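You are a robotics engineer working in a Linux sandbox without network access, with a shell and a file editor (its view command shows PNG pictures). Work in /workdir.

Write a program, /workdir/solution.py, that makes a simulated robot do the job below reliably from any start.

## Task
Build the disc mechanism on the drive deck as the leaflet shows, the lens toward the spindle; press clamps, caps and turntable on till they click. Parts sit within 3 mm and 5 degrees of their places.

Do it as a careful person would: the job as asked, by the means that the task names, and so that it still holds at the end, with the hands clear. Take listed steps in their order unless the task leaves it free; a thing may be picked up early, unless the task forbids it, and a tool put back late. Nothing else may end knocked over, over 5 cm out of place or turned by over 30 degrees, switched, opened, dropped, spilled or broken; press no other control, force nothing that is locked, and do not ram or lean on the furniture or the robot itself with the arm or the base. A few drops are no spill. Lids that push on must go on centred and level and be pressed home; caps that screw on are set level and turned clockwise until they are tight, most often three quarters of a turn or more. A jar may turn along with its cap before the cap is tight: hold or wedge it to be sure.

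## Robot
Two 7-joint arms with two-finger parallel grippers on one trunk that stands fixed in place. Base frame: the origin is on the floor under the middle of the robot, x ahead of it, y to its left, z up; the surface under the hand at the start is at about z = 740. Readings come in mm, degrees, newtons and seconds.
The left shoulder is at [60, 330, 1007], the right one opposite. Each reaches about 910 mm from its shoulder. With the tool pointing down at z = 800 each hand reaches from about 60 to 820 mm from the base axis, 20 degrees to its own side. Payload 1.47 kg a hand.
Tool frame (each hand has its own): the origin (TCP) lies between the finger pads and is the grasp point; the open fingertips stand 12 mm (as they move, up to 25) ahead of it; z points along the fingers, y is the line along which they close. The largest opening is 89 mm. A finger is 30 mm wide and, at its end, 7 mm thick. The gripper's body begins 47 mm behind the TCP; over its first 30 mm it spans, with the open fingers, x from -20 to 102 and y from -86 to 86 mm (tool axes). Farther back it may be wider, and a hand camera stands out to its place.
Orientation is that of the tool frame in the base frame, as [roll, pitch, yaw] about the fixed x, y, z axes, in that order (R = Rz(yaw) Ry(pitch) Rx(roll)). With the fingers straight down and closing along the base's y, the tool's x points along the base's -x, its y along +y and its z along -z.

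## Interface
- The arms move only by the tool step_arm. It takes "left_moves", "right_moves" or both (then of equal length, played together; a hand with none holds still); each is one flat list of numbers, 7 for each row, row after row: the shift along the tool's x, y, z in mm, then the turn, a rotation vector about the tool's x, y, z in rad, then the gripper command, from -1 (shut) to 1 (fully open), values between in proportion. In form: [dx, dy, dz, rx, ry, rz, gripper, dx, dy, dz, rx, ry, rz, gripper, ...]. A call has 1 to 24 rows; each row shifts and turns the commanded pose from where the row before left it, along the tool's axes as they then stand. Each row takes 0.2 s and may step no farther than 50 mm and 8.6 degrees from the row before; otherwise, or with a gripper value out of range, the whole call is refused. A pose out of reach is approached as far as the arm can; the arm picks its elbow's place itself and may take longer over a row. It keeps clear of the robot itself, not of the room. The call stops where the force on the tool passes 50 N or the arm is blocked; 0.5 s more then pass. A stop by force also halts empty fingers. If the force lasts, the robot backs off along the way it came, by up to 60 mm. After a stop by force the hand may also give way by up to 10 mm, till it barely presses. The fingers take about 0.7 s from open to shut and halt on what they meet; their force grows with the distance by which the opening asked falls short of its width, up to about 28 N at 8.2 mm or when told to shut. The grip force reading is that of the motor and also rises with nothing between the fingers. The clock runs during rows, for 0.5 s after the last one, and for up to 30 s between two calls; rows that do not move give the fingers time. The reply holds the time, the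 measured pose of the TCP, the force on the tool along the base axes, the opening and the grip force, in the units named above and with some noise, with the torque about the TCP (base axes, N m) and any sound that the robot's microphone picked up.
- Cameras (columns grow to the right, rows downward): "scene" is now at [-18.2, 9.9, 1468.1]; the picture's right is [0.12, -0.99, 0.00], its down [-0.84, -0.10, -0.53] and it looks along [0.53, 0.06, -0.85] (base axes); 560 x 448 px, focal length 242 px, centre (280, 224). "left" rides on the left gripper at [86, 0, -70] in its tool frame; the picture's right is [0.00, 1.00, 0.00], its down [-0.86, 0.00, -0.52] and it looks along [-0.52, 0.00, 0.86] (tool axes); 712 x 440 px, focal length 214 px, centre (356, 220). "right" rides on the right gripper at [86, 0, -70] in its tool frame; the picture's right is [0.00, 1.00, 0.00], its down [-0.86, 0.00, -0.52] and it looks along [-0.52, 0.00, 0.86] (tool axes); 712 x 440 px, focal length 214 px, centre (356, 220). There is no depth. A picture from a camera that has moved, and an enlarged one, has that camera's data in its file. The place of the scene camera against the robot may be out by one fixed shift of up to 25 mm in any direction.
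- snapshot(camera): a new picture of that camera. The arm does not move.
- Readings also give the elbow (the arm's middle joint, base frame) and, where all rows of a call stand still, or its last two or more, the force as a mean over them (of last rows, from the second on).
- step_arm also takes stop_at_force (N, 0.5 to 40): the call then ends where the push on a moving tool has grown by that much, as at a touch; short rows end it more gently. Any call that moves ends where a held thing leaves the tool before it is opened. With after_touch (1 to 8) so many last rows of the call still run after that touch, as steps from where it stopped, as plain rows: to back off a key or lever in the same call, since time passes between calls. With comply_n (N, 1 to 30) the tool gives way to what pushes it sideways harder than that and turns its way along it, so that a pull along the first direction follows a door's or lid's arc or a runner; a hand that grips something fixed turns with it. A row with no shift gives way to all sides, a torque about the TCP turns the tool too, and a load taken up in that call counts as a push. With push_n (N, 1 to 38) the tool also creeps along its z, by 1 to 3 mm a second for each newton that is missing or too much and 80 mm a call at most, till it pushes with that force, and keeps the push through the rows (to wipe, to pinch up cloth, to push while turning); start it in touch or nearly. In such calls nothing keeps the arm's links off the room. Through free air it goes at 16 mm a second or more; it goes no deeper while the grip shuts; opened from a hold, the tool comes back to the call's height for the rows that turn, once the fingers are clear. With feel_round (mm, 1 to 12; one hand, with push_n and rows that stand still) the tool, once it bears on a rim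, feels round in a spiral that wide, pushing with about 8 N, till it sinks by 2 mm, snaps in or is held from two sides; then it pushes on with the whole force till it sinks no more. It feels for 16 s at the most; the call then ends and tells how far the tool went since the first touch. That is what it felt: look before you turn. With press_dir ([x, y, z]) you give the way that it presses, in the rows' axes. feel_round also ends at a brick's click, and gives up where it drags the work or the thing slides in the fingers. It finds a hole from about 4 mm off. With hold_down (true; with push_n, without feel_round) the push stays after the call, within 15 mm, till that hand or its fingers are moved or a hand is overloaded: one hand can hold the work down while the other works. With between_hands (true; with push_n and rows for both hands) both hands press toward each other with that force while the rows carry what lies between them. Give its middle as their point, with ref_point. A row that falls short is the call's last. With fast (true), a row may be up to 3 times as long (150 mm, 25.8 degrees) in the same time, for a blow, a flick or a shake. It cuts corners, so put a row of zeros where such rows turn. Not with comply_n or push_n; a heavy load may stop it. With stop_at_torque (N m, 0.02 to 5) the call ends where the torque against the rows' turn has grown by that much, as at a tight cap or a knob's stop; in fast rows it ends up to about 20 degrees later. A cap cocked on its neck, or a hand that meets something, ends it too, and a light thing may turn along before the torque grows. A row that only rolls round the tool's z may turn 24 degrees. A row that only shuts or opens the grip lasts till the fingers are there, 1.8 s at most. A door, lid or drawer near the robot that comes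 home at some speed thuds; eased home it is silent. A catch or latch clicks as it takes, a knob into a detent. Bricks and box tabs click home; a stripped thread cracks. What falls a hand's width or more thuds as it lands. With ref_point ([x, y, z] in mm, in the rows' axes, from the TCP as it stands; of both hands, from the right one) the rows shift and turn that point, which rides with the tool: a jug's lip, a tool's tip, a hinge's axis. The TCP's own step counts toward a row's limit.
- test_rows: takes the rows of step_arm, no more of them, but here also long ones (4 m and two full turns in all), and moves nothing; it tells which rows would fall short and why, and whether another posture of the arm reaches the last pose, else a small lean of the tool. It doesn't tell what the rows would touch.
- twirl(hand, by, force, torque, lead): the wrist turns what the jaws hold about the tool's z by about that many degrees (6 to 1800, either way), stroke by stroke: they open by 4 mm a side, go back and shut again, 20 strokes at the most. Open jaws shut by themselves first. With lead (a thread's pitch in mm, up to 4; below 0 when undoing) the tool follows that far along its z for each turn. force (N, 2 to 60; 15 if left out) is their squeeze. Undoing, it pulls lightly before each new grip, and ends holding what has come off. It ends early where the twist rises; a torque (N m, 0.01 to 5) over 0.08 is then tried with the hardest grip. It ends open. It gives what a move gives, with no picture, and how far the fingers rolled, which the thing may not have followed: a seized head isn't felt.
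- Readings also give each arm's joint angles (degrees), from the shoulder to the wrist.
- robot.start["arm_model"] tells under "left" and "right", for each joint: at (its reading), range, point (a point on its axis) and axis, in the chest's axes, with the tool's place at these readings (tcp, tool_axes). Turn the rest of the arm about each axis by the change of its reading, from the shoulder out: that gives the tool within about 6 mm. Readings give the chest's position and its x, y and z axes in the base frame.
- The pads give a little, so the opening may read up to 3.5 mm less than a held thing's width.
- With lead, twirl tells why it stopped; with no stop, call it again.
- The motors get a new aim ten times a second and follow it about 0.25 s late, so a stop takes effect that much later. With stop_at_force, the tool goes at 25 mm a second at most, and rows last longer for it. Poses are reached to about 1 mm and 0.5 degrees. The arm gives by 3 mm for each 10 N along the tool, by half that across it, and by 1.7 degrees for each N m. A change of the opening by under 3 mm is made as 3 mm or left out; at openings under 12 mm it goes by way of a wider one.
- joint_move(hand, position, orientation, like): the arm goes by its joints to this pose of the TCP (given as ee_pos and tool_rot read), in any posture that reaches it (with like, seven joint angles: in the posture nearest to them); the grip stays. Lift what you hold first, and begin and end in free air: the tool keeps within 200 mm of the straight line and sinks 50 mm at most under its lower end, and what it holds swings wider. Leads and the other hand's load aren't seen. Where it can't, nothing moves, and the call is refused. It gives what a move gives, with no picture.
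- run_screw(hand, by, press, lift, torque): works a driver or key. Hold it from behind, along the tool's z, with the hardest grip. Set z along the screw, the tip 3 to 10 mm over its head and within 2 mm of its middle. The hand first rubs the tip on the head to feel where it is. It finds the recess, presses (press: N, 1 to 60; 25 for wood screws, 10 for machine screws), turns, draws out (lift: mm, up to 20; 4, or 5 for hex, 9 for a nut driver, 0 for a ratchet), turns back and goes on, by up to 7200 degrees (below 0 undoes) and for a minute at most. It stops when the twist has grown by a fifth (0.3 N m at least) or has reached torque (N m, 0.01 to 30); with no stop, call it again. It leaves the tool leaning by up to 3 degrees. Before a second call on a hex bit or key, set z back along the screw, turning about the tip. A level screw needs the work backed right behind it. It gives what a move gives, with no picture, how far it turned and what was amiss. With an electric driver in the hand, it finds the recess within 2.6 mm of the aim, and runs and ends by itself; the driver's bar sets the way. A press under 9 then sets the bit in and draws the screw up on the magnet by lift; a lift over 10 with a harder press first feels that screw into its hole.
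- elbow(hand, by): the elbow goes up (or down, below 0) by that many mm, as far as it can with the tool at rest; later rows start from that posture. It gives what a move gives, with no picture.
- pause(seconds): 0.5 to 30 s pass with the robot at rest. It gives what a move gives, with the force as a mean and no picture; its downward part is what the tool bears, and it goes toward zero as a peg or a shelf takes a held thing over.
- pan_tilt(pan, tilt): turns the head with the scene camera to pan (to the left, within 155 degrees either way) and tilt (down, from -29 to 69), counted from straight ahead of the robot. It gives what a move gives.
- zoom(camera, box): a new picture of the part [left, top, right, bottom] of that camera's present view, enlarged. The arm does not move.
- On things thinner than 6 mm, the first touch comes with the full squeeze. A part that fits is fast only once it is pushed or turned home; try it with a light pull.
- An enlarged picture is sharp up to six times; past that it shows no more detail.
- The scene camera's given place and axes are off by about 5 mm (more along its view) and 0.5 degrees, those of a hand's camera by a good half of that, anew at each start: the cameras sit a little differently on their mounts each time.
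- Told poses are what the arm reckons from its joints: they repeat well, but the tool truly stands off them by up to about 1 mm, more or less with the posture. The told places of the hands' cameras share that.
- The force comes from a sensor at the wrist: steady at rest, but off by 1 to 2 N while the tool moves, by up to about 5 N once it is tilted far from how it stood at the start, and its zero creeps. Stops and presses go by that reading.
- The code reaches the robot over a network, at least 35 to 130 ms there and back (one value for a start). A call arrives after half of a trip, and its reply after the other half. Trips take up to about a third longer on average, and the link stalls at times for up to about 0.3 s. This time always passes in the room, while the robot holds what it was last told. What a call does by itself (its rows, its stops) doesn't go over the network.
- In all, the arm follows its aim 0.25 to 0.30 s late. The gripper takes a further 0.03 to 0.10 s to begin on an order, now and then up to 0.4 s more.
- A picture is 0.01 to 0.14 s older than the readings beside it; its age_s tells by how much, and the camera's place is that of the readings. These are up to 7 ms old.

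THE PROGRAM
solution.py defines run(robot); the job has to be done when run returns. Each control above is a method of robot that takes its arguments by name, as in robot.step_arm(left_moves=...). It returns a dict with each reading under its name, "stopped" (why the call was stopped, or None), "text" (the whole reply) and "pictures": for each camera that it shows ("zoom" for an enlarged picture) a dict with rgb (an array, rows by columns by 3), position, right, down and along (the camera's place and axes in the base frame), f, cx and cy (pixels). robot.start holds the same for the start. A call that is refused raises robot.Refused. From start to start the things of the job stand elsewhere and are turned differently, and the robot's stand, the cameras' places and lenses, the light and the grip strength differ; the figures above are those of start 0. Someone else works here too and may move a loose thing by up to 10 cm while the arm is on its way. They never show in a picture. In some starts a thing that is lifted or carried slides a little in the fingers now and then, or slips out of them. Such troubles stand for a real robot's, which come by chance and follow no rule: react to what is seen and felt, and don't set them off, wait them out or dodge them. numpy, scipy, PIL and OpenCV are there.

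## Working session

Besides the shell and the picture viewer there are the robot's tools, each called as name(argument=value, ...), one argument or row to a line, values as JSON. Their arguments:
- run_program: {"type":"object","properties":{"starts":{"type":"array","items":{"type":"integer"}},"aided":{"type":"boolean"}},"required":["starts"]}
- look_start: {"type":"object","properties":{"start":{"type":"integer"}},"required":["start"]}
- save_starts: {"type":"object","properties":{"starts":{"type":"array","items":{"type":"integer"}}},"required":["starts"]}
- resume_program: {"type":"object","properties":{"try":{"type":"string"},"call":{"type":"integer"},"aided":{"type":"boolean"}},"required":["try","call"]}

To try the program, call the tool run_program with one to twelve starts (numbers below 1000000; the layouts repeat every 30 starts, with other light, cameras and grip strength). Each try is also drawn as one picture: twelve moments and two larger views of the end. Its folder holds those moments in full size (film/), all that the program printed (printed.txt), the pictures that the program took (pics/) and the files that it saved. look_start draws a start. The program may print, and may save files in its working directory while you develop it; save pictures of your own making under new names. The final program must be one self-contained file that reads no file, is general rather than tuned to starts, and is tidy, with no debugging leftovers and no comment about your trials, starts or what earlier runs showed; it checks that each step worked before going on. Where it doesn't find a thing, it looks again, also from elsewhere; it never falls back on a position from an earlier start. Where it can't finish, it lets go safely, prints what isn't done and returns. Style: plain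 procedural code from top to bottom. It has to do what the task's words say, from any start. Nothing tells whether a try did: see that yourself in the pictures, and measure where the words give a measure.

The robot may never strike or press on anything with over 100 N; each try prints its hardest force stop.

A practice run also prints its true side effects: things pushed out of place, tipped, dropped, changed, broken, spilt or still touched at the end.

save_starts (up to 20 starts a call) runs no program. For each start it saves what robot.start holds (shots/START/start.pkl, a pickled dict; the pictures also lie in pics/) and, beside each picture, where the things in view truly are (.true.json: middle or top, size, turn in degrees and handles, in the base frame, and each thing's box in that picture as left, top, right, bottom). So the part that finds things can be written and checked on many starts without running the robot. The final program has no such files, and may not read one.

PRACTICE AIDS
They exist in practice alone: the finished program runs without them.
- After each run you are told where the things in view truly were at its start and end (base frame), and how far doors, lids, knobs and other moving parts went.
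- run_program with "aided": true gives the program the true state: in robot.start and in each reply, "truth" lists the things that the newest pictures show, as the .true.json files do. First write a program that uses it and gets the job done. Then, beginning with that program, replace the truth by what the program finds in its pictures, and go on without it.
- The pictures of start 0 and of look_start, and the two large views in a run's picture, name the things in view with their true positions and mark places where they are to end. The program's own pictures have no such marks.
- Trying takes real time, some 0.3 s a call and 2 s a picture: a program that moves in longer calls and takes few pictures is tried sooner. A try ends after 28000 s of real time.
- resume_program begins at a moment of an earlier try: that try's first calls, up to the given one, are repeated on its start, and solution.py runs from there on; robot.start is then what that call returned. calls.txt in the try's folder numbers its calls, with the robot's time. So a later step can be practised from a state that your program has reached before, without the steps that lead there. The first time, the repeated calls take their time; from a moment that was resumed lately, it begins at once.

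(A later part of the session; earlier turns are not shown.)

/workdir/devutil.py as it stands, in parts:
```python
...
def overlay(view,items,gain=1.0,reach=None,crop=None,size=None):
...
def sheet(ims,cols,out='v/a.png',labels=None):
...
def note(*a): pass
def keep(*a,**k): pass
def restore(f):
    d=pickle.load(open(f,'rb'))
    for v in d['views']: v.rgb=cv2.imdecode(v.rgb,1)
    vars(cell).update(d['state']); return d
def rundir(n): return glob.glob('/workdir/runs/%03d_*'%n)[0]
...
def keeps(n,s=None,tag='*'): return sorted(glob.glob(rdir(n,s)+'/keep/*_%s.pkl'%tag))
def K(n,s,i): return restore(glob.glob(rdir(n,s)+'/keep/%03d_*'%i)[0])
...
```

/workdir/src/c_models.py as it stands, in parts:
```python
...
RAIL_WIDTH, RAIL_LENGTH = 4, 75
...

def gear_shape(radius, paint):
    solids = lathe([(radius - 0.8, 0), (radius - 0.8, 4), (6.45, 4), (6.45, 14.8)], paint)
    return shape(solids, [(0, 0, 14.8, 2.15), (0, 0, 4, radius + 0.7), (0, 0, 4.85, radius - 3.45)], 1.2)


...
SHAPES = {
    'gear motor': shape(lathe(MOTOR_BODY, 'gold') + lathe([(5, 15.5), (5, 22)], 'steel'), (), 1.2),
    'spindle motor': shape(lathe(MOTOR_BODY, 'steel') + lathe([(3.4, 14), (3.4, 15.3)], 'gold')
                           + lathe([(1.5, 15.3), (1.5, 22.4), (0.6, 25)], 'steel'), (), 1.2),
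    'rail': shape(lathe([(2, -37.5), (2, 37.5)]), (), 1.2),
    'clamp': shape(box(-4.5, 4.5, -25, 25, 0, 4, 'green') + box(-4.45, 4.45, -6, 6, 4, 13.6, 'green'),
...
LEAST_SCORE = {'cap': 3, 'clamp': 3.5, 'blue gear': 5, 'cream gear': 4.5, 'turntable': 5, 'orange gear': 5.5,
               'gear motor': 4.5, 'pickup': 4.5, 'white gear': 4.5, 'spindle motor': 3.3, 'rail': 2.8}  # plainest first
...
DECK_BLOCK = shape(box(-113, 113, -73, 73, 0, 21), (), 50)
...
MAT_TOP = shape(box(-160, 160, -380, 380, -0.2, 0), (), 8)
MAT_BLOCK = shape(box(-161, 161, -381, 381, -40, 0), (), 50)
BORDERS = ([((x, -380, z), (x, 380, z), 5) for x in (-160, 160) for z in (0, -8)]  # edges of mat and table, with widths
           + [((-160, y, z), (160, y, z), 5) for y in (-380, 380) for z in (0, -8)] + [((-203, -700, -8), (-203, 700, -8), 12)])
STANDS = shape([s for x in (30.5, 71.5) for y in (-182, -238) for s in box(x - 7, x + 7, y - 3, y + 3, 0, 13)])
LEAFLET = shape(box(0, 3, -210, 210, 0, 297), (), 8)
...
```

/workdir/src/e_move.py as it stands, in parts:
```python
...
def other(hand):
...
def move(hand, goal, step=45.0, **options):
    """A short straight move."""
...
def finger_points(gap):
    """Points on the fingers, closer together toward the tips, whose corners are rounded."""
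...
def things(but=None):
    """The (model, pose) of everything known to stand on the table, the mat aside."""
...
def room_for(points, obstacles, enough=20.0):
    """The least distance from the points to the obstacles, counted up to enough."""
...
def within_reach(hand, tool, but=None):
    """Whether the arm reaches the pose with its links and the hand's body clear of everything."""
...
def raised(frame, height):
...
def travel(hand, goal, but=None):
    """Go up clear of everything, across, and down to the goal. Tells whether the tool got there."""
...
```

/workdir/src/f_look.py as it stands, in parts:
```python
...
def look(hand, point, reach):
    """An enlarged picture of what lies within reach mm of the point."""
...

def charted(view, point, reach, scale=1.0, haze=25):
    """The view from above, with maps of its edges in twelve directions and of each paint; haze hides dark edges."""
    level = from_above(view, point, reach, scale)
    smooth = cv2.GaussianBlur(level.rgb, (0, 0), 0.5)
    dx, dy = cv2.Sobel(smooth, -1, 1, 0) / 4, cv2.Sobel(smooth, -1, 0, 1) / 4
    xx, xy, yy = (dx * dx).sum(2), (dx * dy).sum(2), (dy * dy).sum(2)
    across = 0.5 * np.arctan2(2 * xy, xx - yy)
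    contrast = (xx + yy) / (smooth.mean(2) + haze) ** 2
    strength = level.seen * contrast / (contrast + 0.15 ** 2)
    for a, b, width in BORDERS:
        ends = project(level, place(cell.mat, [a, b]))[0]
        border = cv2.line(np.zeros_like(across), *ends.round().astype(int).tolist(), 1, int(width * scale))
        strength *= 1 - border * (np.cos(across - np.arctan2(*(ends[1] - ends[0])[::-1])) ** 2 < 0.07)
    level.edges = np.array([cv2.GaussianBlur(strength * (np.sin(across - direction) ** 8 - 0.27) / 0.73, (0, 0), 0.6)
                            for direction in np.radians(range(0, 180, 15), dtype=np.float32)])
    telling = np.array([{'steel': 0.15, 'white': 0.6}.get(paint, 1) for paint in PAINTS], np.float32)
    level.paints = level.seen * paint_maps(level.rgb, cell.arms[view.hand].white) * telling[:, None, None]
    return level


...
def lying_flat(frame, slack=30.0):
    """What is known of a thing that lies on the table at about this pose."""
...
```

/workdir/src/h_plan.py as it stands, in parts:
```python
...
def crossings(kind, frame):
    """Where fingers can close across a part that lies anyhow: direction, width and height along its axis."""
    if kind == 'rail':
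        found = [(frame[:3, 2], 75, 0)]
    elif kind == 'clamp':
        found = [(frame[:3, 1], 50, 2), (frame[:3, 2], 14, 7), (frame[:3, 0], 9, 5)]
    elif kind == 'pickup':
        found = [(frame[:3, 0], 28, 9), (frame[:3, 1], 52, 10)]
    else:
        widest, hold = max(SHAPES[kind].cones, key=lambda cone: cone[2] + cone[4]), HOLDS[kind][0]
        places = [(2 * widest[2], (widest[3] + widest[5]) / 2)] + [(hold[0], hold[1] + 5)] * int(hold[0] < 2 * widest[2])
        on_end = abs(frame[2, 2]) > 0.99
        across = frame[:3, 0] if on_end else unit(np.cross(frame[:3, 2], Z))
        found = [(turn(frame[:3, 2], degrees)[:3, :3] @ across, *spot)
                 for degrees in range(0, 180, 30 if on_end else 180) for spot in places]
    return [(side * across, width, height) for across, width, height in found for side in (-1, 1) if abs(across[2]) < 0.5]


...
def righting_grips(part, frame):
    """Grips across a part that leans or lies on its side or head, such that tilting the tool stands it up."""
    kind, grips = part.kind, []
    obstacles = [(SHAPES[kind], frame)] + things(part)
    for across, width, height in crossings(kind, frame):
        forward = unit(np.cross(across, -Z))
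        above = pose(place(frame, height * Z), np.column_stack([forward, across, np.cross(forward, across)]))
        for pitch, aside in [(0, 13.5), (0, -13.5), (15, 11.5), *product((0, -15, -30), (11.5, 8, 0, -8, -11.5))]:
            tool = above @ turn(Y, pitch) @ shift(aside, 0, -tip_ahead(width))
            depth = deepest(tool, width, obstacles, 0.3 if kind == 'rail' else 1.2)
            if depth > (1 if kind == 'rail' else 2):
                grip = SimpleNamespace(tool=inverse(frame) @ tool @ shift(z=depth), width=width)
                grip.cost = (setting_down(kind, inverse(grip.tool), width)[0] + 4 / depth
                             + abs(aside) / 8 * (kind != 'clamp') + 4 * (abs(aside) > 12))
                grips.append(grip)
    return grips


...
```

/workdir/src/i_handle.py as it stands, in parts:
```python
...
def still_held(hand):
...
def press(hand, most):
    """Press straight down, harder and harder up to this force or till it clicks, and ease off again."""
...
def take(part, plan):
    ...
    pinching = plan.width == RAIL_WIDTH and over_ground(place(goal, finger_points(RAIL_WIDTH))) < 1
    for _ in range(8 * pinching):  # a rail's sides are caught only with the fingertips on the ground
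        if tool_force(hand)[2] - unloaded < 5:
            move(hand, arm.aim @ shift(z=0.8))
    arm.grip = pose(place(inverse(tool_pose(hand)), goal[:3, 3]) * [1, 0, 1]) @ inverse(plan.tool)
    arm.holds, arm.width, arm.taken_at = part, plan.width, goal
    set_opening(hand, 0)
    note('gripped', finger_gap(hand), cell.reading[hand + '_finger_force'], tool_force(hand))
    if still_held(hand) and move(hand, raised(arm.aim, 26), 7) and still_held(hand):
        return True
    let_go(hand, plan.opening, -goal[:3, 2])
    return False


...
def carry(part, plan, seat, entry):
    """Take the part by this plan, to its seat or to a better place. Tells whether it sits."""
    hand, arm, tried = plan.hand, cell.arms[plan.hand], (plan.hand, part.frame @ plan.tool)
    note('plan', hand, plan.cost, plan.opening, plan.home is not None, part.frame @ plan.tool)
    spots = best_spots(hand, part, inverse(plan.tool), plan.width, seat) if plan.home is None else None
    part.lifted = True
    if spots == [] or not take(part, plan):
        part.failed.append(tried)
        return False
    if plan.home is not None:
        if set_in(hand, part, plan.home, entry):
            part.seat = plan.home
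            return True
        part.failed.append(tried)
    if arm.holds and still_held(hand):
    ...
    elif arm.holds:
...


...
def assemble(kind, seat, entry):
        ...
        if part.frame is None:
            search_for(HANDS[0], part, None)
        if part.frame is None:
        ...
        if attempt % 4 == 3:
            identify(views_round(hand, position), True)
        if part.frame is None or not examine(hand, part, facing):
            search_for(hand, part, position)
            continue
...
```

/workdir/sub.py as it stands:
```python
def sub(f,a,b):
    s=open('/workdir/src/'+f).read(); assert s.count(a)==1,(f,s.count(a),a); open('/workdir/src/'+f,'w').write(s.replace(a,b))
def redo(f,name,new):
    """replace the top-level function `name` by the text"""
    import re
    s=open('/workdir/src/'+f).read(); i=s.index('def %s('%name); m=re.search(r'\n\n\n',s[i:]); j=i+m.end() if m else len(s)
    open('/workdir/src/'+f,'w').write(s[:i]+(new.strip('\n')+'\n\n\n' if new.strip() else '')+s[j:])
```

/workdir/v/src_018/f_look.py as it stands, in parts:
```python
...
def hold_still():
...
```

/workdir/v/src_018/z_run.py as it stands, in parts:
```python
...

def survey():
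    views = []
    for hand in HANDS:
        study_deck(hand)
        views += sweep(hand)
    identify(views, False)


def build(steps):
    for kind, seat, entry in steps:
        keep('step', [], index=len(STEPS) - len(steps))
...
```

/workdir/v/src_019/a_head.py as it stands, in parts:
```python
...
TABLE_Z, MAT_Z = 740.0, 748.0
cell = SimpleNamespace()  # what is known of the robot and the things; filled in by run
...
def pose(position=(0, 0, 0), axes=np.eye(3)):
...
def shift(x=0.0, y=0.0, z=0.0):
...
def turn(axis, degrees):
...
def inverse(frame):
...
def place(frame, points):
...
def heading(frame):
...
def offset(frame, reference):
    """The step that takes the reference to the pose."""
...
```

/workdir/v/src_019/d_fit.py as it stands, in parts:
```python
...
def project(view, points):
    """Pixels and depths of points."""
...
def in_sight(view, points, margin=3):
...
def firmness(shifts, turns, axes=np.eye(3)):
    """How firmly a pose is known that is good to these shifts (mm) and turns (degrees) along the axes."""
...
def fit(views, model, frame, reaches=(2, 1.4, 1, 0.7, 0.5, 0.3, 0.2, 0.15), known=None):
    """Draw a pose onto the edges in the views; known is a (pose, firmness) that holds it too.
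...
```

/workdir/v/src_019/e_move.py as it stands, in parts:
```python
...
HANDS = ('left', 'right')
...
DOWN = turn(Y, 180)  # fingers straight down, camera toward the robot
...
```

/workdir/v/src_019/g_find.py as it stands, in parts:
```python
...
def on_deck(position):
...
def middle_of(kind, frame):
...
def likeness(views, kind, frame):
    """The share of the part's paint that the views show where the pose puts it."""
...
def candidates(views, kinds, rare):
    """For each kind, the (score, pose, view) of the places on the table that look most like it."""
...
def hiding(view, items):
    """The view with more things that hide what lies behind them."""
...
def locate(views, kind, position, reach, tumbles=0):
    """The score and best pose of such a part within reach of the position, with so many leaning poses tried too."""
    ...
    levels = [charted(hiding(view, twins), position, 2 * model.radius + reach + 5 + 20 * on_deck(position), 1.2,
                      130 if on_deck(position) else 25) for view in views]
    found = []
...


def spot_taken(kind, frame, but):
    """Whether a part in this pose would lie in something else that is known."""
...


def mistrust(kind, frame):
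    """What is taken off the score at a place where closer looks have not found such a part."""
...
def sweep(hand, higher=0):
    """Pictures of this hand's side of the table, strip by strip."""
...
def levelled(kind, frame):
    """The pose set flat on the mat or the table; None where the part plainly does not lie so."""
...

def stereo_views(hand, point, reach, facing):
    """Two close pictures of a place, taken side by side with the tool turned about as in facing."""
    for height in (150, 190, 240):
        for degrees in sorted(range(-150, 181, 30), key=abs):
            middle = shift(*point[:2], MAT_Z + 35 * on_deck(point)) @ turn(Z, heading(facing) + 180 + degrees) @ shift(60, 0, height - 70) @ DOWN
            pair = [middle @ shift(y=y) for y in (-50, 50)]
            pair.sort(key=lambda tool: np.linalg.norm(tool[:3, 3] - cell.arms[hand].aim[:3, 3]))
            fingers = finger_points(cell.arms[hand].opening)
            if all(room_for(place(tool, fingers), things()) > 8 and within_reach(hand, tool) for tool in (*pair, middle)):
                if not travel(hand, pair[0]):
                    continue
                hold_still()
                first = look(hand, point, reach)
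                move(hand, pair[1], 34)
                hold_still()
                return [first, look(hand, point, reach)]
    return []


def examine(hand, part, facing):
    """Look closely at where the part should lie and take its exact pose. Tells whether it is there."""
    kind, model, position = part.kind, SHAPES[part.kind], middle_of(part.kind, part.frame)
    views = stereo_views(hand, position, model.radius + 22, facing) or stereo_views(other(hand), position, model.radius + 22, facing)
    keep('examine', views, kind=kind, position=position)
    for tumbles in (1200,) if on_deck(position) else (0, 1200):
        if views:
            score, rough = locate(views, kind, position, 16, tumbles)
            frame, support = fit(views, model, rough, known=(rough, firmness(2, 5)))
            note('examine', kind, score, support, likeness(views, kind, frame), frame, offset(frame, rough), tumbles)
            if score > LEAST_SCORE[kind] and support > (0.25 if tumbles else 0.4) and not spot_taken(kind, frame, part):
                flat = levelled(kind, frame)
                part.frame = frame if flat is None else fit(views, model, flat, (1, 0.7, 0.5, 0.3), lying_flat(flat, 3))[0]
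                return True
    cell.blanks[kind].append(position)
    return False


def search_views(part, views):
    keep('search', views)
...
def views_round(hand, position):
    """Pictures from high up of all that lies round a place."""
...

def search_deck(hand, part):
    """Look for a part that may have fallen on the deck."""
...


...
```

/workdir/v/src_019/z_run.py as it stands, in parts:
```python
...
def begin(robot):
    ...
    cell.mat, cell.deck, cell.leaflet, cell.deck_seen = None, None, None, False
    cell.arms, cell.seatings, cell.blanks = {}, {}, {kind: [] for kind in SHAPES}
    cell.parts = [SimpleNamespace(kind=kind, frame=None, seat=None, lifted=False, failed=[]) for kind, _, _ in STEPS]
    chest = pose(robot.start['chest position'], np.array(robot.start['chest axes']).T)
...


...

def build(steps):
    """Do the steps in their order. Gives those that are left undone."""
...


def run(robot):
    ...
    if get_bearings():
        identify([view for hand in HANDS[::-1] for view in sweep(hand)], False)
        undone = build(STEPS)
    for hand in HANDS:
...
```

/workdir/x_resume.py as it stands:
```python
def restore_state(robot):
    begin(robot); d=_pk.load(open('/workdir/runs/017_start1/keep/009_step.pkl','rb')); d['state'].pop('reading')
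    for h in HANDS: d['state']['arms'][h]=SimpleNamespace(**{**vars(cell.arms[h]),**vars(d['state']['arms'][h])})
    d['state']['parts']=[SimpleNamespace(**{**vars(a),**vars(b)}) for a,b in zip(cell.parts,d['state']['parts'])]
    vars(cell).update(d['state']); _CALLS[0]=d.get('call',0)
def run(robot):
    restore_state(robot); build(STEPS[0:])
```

```bash
cd /workdir && export OMP_NUM_THREADS=1 OPENBLAS_NUM_THREADS=1 && cat > /tmp/e2.py <<'EOF'
import sys; sys.path.insert(0,'/workdir')
from sub import *
s=open('/workdir/src/c_models.py').read()
i=s.index('BORDERS = '); j=s.index('STANDS = ')
s=s[:i]+'''MAT_BORDERS = sides(160, 380, 0, 5) + sides(160, 380, -8, 5) + [((-203, -700, -8), (-203, 700, -8), 12)]  # and the table's
DECK_BORDERS = sides(105.6, 65.7, 19, 4) + sides(111, 71, 4, 3)
'''+s[j:]
s=s.replace('''def gear_shape(''','''def sides(x, y, z, width):
    """The ends of a level rectangle's sides, each with the width of the line that it makes in a picture."""
    corners = [(x, y, z), (-x, y, z), (-x, -y, z), (x, -y, z)]
    return [(corners[index - 1], corner, width) for index, corner in enumerate(corners)]


def gear_shape(''')
open('/workdir/src/c_models.py','w').write(s)
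sub('f_look.py','''def charted(view, point, reach, scale=1.0, haze=25):
    """The view from above, with maps of its edges in twelve directions and of each paint; haze hides dark edges."""
''','''def charted(view, point, reach, scale=1.0, haze=25, deck_borders=()):
    """The view from above, with maps of each paint and of its edges in twelve directions.

    The mat's borders and those given of the deck are left out, and haze weakens the edges among dark things.
    """
''')
sub('f_look.py','''    for a, b, width in BORDERS:
        ends = project(level, place(cell.mat, [a, b]))[0]
''','''    for frame, (a, b, width) in [*product([cell.mat], MAT_BORDERS), *product([cell.deck], deck_borders)]:
        ends = project(level, place(frame, [a, b]))[0]
''')
sub('g_find.py','''                      130 if on_deck(position) else 25) for view in views]''','''                      130 if on_deck(position) else 25, DECK_BORDERS * (kind == 'rail')) for view in views]''')
# forgetting, leads
redo('g_find.py','identify','''
def gone(part, views):
    """Whether the views show the part's place on the table, and nothing like it there."""
    position = middle_of(part.kind, part.frame)
    showing = [view for view in views if in_sight(view, place(part.frame, SHAPES[part.kind].points)).all()]
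    if on_deck(position) or not showing:
        return False
    return all(locate([view], part.kind, position, 10)[0] < 0.6 * LEAST_SCORE[part.kind] for view in showing)


def identify(views, rare):
    """Forget the parts that the views show to be gone, and give those without a pose the best places found."""
    views = [hiding(view, [(DECK_BLOCK, cell.deck), (LEAFLET, cell.leaflet)]) for view in views]
    for part in cell.parts:
        if part.frame is not None and gone(part, views):
            part.frame = None
    missing = [part for part in cell.parts if part.frame is None]
    kinds = [kind for kind in LEAST_SCORE if any(part.kind == kind for part in missing)]
    for kind, entries in candidates(views, kinds, rare).items():
        located = [locate([view], kind, middle_of(kind, frame), 7) for _, frame, view in entries if not spot_taken(kind, frame)]
        leads = sorted(((score - mistrust(kind, frame), frame) for score, frame in located), key=lambda lead: -lead[0])
        cell.leads[kind] += leads
        for score, frame in leads:
            free = [part for part in missing if part.kind == kind and part.frame is None]
            note('candidate', kind, score, frame, spot_taken(kind, frame))
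            if free and score > LEAST_SCORE[kind] and not spot_taken(kind, frame):
                free[0].frame = frame
''')
sub('g_find.py','def spot_taken(kind, frame, but):','def spot_taken(kind, frame, but=None):')
redo('g_find.py','examine','''
def examine(hand, part, facing):
    """Look closely at where the part should lie and take its exact pose. Tells whether it is there."""
    kind, model, position = part.kind, SHAPES[part.kind], middle_of(part.kind, part.frame)
    views = stereo_views(hand, position, model.radius + 22, facing)
    keep('examine', views, kind=kind, position=position)
    if not views:
        return False
    for tumbles in (1200,) if on_deck(position) else (0, 1200):
        score, rough = locate(views, kind, position, 16, tumbles)
        frame, support = fit(views, model, rough, known=(rough, firmness(2, 5)))
        note('examine', kind, score, support, likeness(views, kind, frame), frame, offset(frame, rough), tumbles)
        plain = score / LEAST_SCORE[kind] + support > 1.62 - part.faint and support > (0.25 if tumbles else 0.4)
        if plain and likeness(views, kind, frame) > 0.3 - part.faint and not spot_taken(kind, frame, part):
            flat = levelled(kind, frame)
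            part.frame = frame if flat is None else fit(views, model, flat, (1, 0.7, 0.5, 0.3), lying_flat(flat, 3))[0]
            return True
    return False
''')
redo('g_find.py','stereo_views','''
def stereo_views(hand, point, reach, facing):
    """Two close pictures of a place, taken side by side, by this hand and turned as in facing if that can be."""
    ground = shift(*point[:2], MAT_Z + 35 * on_deck(point))
    for hand, height, degrees in product((hand, other(hand)), (150, 190, 240), sorted(range(-150, 181, 30), key=abs)):
        middle = ground @ turn(Z, heading(facing) + 180 + degrees) @ shift(60, 0, height - 70) @ DOWN
        pair = [middle @ shift(y=y) for y in (-50, 50)]
        pair.sort(key=lambda tool: np.linalg.norm(tool[:3, 3] - cell.arms[hand].aim[:3, 3]))
        fingers = finger_points(cell.arms[hand].opening)
        free = all(room_for(place(tool, fingers), things()) > 8 and within_reach(hand, tool) for tool in (*pair, middle))
        if free and travel(hand, pair[0]):
            hold_still()
            first = look(hand, point, reach)
            move(hand, pair[1], 34)
            hold_still()
            return [first, look(hand, point, reach)]
    return []
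''')
redo('g_find.py','search_deck','''
def follow_lead(part, least):
    """Give the part the best place found in this search, if its score is at least this share of a plain one."""
    leads = [(score, frame) for score, frame in cell.leads[part.kind] if not spot_taken(part.kind, frame)]
    score, frame = max(leads, key=lambda lead: lead[0], default=(-np.inf, None))
    note('lead', score, frame)
    if score > least * LEAST_SCORE[part.kind]:
        part.frame = frame


def search_deck(hand, part):
    """Look for a part that may have fallen on the deck."""
    for x in (-58, 58):
        views = stereo_views(hand, place(cell.deck, [x, 0, 30]), 85, cell.arms[hand].aim)
        keep('searchdeck', views, kind=part.kind, x=x)
        for dx, y in product((-28, 28), (-48, 0, 48)) if views else ():
            score, frame = locate(views, part.kind, place(cell.deck, [x + dx, y, 30]), 36)
            if likeness(views, part.kind, frame) > 0.25:
                cell.leads[part.kind].append((score - mistrust(part.kind, frame), frame))
    follow_lead(part, 0.8)
''')
redo('g_find.py','search_for','''
def write_off(part):
    """Note that the part was not to be had where it seemed to lie."""
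    cell.blanks[part.kind].append(middle_of(part.kind, part.frame))
    part.frame = None


def search_for(hand, part, near):
    """Look for a part: round the place where it was, on the deck, and all over the table; at last a faint lead will do."""
    cell.leads[part.kind] = []
    if near is not None:
        search_views(part, views_round(hand, near))
    if part.frame is None and part.lifted:
        search_deck(hand, part)
    for side in (hand, other(hand)):
        if part.frame is None:
            search_views(part, sweep(side, 0 if near is not None else 60))
    if part.frame is None:
        follow_lead(part, 0.1)
        part.faint = min(part.faint + 0.15, 0.45)
    note('searched', part.kind, part.frame)
''')
sub('i_handle.py','''        if part.frame is None or not examine(hand, part, facing):
            search_for''','''        if part.frame is not None and not examine(hand, part, facing):
            write_off(part)
        if part.frame is None:
            search_for''')
sub('i_handle.py','''    part.lifted = True
    if spots''','''    if spots''')
sub('i_handle.py','''    if still_held(hand) and move(hand, raised(arm.aim, 26), 7) and still_held(hand):
        return True
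''','''    part.lifted |= still_held(hand)
    if not still_held(hand) and part.failed:
        write_off(part)
    elif still_held(hand) and move(hand, raised(arm.aim, 26), 7) and still_held(hand):
        return True
''')
sub('z_run.py','''    cell.arms, cell.seatings, cell.blanks = {}, {}, {kind: [] for kind in SHAPES}
    cell.parts = [SimpleNamespace(kind=kind, frame=None, seat=None, lifted=False, failed=[])''','''    cell.arms, cell.seatings = {}, {}
    cell.blanks, cell.leads = {kind: [] for kind in SHAPES}, {kind: [] for kind in SHAPES}
    cell.parts = [SimpleNamespace(kind=kind, frame=None, seat=None, lifted=False, faint=0, failed=[])''')
sub('z_run.py','''def build(''','''def survey():
    """Look the table over with both hands, to place mat and leaflet exactly and to find the parts."""
    views = [hiding(view, [(DECK_BLOCK, cell.deck)]) for hand in HANDS[::-1] for view in sweep(hand)]
    cell.mat = fit(views, MAT_TOP, cell.mat, (6, 4, 3, 2, 1.5, 1, 0.7), lying_flat(cell.mat))[0]
    cell.leaflet = fit(views, LEAFLET, cell.leaflet, (6, 4, 3, 2, 1.5, 1), lying_flat(cell.leaflet, 5))[0]
    if views:
        identify(views, False)


def build(''')
sub('z_run.py','''        identify([view for hand in HANDS[::-1] for view in sweep(hand)], False)
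''','''        survey()
''')
EOF
python3 /tmp/e2.py && python3 build.py dev && python3 lint.py; python3 - <<'EOF'
s=open('/workdir/devutil.py').read()
s=s.replace("    vars(cell).update(d['state']); return d","""    vars(cell).update(d['state'])
    if 'leads' not in d['state']: cell.leads={k:[] for k in SHAPES}
    for p in getattr(cell,'parts',[]): vars(p).setdefault('faint',0)
    return d""")
open('/workdir/devutil.py','w').write(s)
EOF
cat x_resume.py resume.py; cat > t21.py <<'EOF'
from devutil import *
np.set_printoptions(precision=1,suppress=True)
for i in (35,37):
    d=K(19,6,i)
    for t in (0,1200):
        sc,r=locate(d['views'],'rail',d['position'],16,t); f,q=fit(d['views'],SHAPES['rail'],r,known=(r,firmness(2,5))); print(i,t,round(sc,2),round(q,2),place(inverse(cell.deck),f[:3,3]))
EOF
python3 t21.py
```

```text
undefined {}
unused ['run']
longest 232 lines 1901

def restore_state(robot):
    begin(robot); d=_pk.load(open('/workdir/runs/017_start1/keep/009_step.pkl','rb')); d['state'].pop('reading')
    for h in HANDS: d['state']['arms'][h]=SimpleNamespace(**{**vars(cell.arms[h]),**vars(d['state']['arms'][h])})
    d['state']['parts']=[SimpleNamespace(**{**vars(a),**vars(b)}) for a,b in zip(cell.parts,d['state']['parts'])]
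    vars(cell).update(d['state']); _CALLS[0]=d.get('call',0)
def run(robot):
    restore_state(robot); build(STEPS[0:])
"""resume.py RUN START STEPINDEX [extra.py]: build a solution that continues from the kept state before that step"""
import sys,subprocess
from devutil import *
n,s,i=map(int,sys.argv[1:4])
for f in keeps(n,s,'step'):
    d=pickle.load(open(f,'rb'))
    if sum(p.seat is not None for p in d['state']['parts'])==i: break
else: raise SystemExit('no such step')
open('x_resume.py','w').write(f'''
def restore_state(robot):
    begin(robot); d=_pk.load(open({f!r},'rb')); d['state'].pop('reading')
    for h in HANDS: d['state']['arms'][h]=SimpleNamespace(**{{**vars(cell.arms[h]),**vars(d['state']['arms'][h])}})
    d['state']['parts']=[SimpleNamespace(**{{**vars(a),**vars(b)}}) for a,b in zip(cell.parts,d['state']['parts'])]
    vars(cell).update(d['state']); _CALLS[0]=d.get('call',0)
def run(robot):
    restore_state(robot); build(STEPS[{i}:])
''')
subprocess.run(['python3','build.py','dev','x_resume.py']+sys.argv[4:]); print('try',os.path.basename(rdir(n,s)),'call',d.get('call'))
35 0 1.71 0.26 [ 72.5 -74.4   0.8]
35 1200 1.71 0.26 [ 72.5 -74.4   0.8]
37 0 1.39 0.24 [ 72.6 -84.   52.5]
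37 1200 1.39 0.24 [ 72.6 -84.   52.5]
```

```bash
cd /workdir && export OMP_NUM_THREADS=1 OPENBLAS_NUM_THREADS=1 && (python3 t4.py 2 7 8 10 11 > o1.txt 2>&1 & python3 t4.py 13 15 16 17 18 > o2.txt 2>&1; wait); cat o1.txt o2.txt
```

```text
2 [] 13s clam r29(c12 w50 3s) r24(c6 w50 0s) r5; clam r24(c6 w50 0s) r5
7 [] 10s clam r24(c6 w50 0s) r5; clam r24(c6 w50 0s) r5
8 [] 17s rail r10; clam r24(c6 w50 0s) r5; clam r24(c6 w50 0s) r5; cap r43(c24 w13 3s) r24(c6 w13 2s) r4
10 [] 11s rail r13; clam r27(c10 w50 3s) r23(c6 w50 0s) r5; clam NONE
11 [] 12s gear r11; clam r23(c6 w50 0s) r6; clam r24(c6 w50 0s) r6
13 [] 19s rail r12; clam r29(c11 w50 3s) r24(c6 w50 1s) r5; clam r31(c13 w50 4s) r23(c6 w50 0s) r5
15 [] 10s rail r12; clam r24(c6 w50 0s) r5; clam r24(c6 w50 0s) r6; pick r12
16 [] 9s rail r10; clam r24(c6 w50 0s) r5; clam r24(c6 w50 0s) r6
17 [] 9s clam r23(c6 w50 0s) r5; clam r24(c6 w50 0s) r5
18 [] 13s gear r22(c3 w24 1s) r7; clam r23(c6 w50 0s) r5; clam r23(c6 w50 0s) r6
```

```bash
cd /workdir && export OMP_NUM_THREADS=1 OPENBLAS_NUM_THREADS=1 && grep -n "examine clamp\|plan\|gripped\|touch" runs/019_start10/log.txt | sed -n '/examine clamp/,$p' | head -24 | cut -c1-190; cat > t21.py <<'EOF'
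from devutil import *
np.set_printoptions(precision=2,suppress=True)
ims=[]
for f in keeps(19,10,'examine'):
    d=restore(f)
    if d['kind']=='clamp':
        sc,r=locate(d['views'],'clamp',d['position'],16,0); fr,q=fit(d['views'],SHAPES['clamp'],r,known=(r,firmness(2,5)))
        print(f[-16:],(inverse(cell.mat)@fr)[:3].T.ravel())
        ims+=[overlay(v,[(SHAPES['clamp'],fr)],crop=2.2,size=260) for v in d['views']]
sheet(ims,6)
EOF
python3 t21.py
```

```text
148:720/c368/k55 examine clamp 6.62 0.47 0.94 pose([303.84 -81.03 748.86] z[0.88 0.35 0.32] h-9.8) [-0.89 0.03 -1.69 | 2.07 11.27 -3.97] 0
149:720/c368/k55 plan right 27.64 62 False pose([298.64 -78.39 771.15] z[-0.19 -0.25 -0.95] h15.4)
152:735/c377/k56 gripped 49.90 27.80 [-0.10 0.50 -0.60]
154:745/c382/k56   !call 382 step_arm stopped in row 6 (right hand): touch 
155:745/c382/k56 touch [0.54 0.41 0.91 | 0.09 0.05 0.11] [-0.10 0.00 0.20]
156:756/c391/k57 examine clamp 7.49 0.75 1.00 pose([340.52 -171.67 752.73] z[0.87 0.50 0.00] h34.7) [-0.56 0.46 0.23 | 0.16 -0.22 -2.16] 0
157:756/c391/k57 plan right 23.30 62 False pose([352.25 -164.94 771.94] z[-0.00 0.00 -1.00] h29.8)
160:765/c401/k58 gripped 49.90 28.50 [-0.20 0.10 0.00]
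162:780/c406/k58   !call 406 step_arm stopped in row 6 (right hand): touch 
163:780/c406/k58 touch [0.58 0.50 1.04 | 0.14 0.00 -0.17] [0.90 1.20 1.80]
164:792/c417/k59 examine clamp 7.48 0.75 0.97 pose([362.75 -205.42 748.00] z[-0.01 -0.00 1.00] h134.8) [0.58 0.29 0.00 | 0.05 -0.65 -1.19] 0
165:792/c417/k59 plan right 5.32 21 True pose([362.70 -205.40 778.01] z[0.00 0.00 -1.00] h44.7)
168:799/c425/k60 gripped 8.90 27.40 [-0.30 0.50 -0.10]
175:837/c451/k64 examine clamp 5.43 0.71 0.84 pose([291.44 -233.09 744.74] z[-0.98 0.18 -0.00] h33.2) [-0.03 0.40 0.24 | 0.18 -0.29 1.50] 0
176:837/c451/k64 plan left 27.99 62 False pose([276.22 -230.27 763.63] z[0.00 0.00 -1.00] h169.4)
179:846/c460/k65 gripped 49.90 27.80 [0.20 0.20 -0.40]
181:865/c465/k65   !call 465 step_arm stopped in row 6 (left hand): touch 
182:865/c465/k65 touch [-0.19 -0.09 -0.24 | -0.11 -0.01 0.01] [-0.10 0.30 -0.40]
183:877/c476/k66 examine clamp 8.31 0.75 0.93 pose([326.02 -195.06 748.18] z[0.00 0.00 1.00] h120.1) [-0.02 -0.31 0.18 | -0.09 0.03 0.12] 0
184:877/c476/k66 plan left 5.30 21 True pose([326.05 -195.03 778.02] z[-0.00 -0.00 -1.00] h-149.9)
187:883/c484/k67 gripped 9.10 28.00 [0.20 0.20 -0.70]
190:901/c497/k69   !call 497 step_arm stopped in row 4 (left hand): touch 
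196:920/c510/k71 plan right 4.08 42 True pose([467.84 -373.53 785.46] z[0.00 -0.00 -1.00] h-38.3)
199:927/c518/k72 gripped 30.00 28.30 [-0.40 0.30 0.30]
/055_examine.pkl [   0.36   -0.02   -0.93   -0.41    0.89   -0.18    0.83    0.45    0.32
 -168.6   -65.64    0.85]
/057_examine.pkl [   0.      0.     -1.     -0.59    0.8     0.      0.8     0.59    0.
 -121.63 -151.41    4.73]
/059_examine.pkl [  -0.78    0.62   -0.01   -0.62   -0.78   -0.01   -0.01   -0.      1.
  -95.64 -182.35   -0.  ]
/064_examine.pkl [   0.      0.01   -1.     -0.07   -1.     -0.01   -1.      0.07   -0.
 -163.26 -218.09   -3.29]
/066_examine.pkl [  -0.6     0.8    -0.     -0.8    -0.6     0.     -0.      0.      1.
 -133.33 -176.34    0.18]
```

View /workdir/v/a.png

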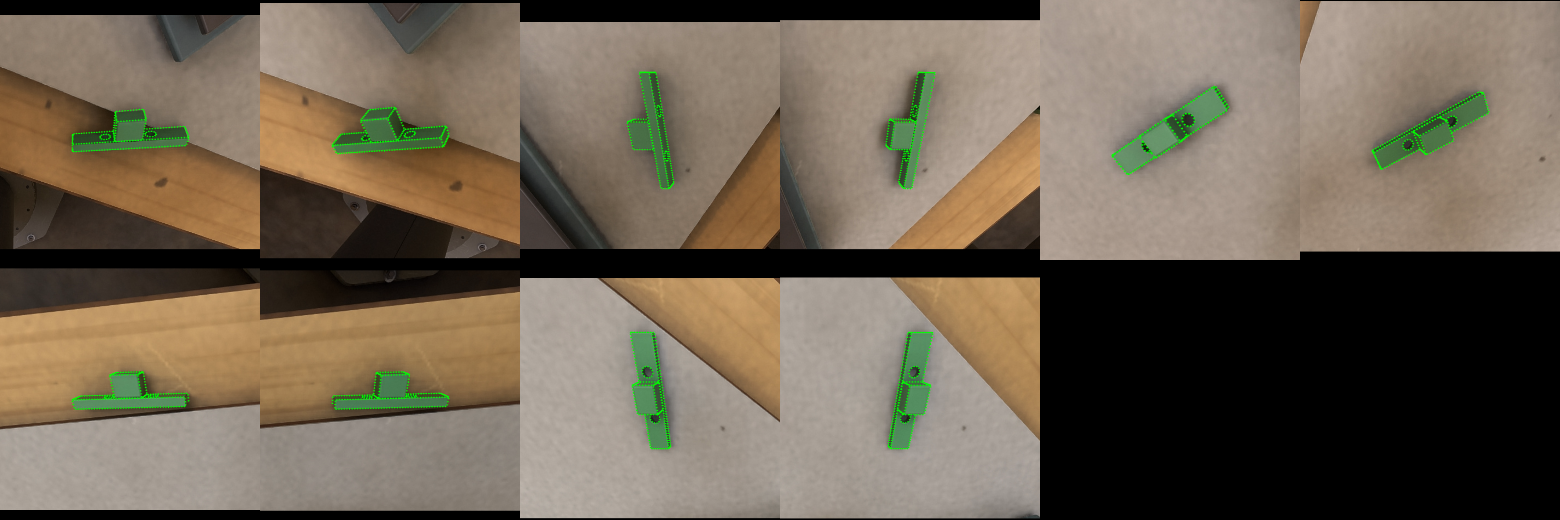

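```bash
cd /workdir && export OMP_NUM_THREADS=1 OPENBLAS_NUM_THREADS=1 && cat > /tmp/e3.py <<'EOF'
import sys; sys.path.insert(0,'/workdir')
from sub import *
sub('h_plan.py','found = [(frame[:3, 1], 50, 2), (frame[:3, 2], 14, 7)','found = [(frame[:3, 1], 50, 2), (frame[:3, 1], 12, 9), (frame[:3, 2], 14, 7)')
sub('h_plan.py','found = [(frame[:3, 2], 75, 0)]','found = [(frame[:3, 2], RAIL_LENGTH, 0)]')
sub('h_plan.py','''+ abs(aside) / 8 * (kind != 'clamp') + 4 * (abs(aside) > 12))''','''+ (abs(aside) / 8 if kind != 'clamp' else 20 / width) + 4 * (abs(aside) > 12))''')
EOF
python3 /tmp/e3.py; (python3 t4.py 2 7 8 10 11 > o1.txt 2>&1 & python3 t4.py 13 15 16 17 18 > o2.txt 2>&1; wait); cat o1.txt o2.txt; python3 build.py dev; python3 lint.py
```

```text
2 [] 15s clam r30(c12 w50 5s) r24(c6 w50 0s) r5; clam r24(c6 w50 1s) r5
7 [] 10s clam r24(c6 w50 0s) r5; clam r25(c6 w50 0s) r5
8 [] 17s rail r10; clam r24(c6 w50 0s) r5; clam r25(c6 w50 0s) r5; cap r43(c24 w13 3s) r24(c6 w13 2s) r4
10 [] 13s rail r13; clam r28(c10 w50 4s) r24(c6 w50 0s) r5; clam l27(c6 w12 0s) l5
11 [] 13s gear r11; clam r24(c6 w50 0s) r6; clam r24(c6 w50 0s) r6
13 [] 22s rail r12; clam r29(c11 w50 4s) r24(c6 w50 1s) r5; clam r31(c13 w50 5s) r24(c6 w50 0s) r5
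15 [] 11s rail r12; clam r24(c6 w50 0s) r5; clam r24(c6 w50 0s) r6; pick r12
16 [] 10s rail r10; clam r24(c6 w50 0s) r5; clam r24(c6 w50 0s) r6
17 [] 8s clam r24(c6 w50 0s) r5; clam r24(c6 w50 0s) r5
18 [] 13s gear r22(c3 w24 1s) r7; clam r24(c6 w50 0s) r5; clam r24(c6 w50 0s) r6
undefined {}
unused ['run']
longest 232 lines 1901
```

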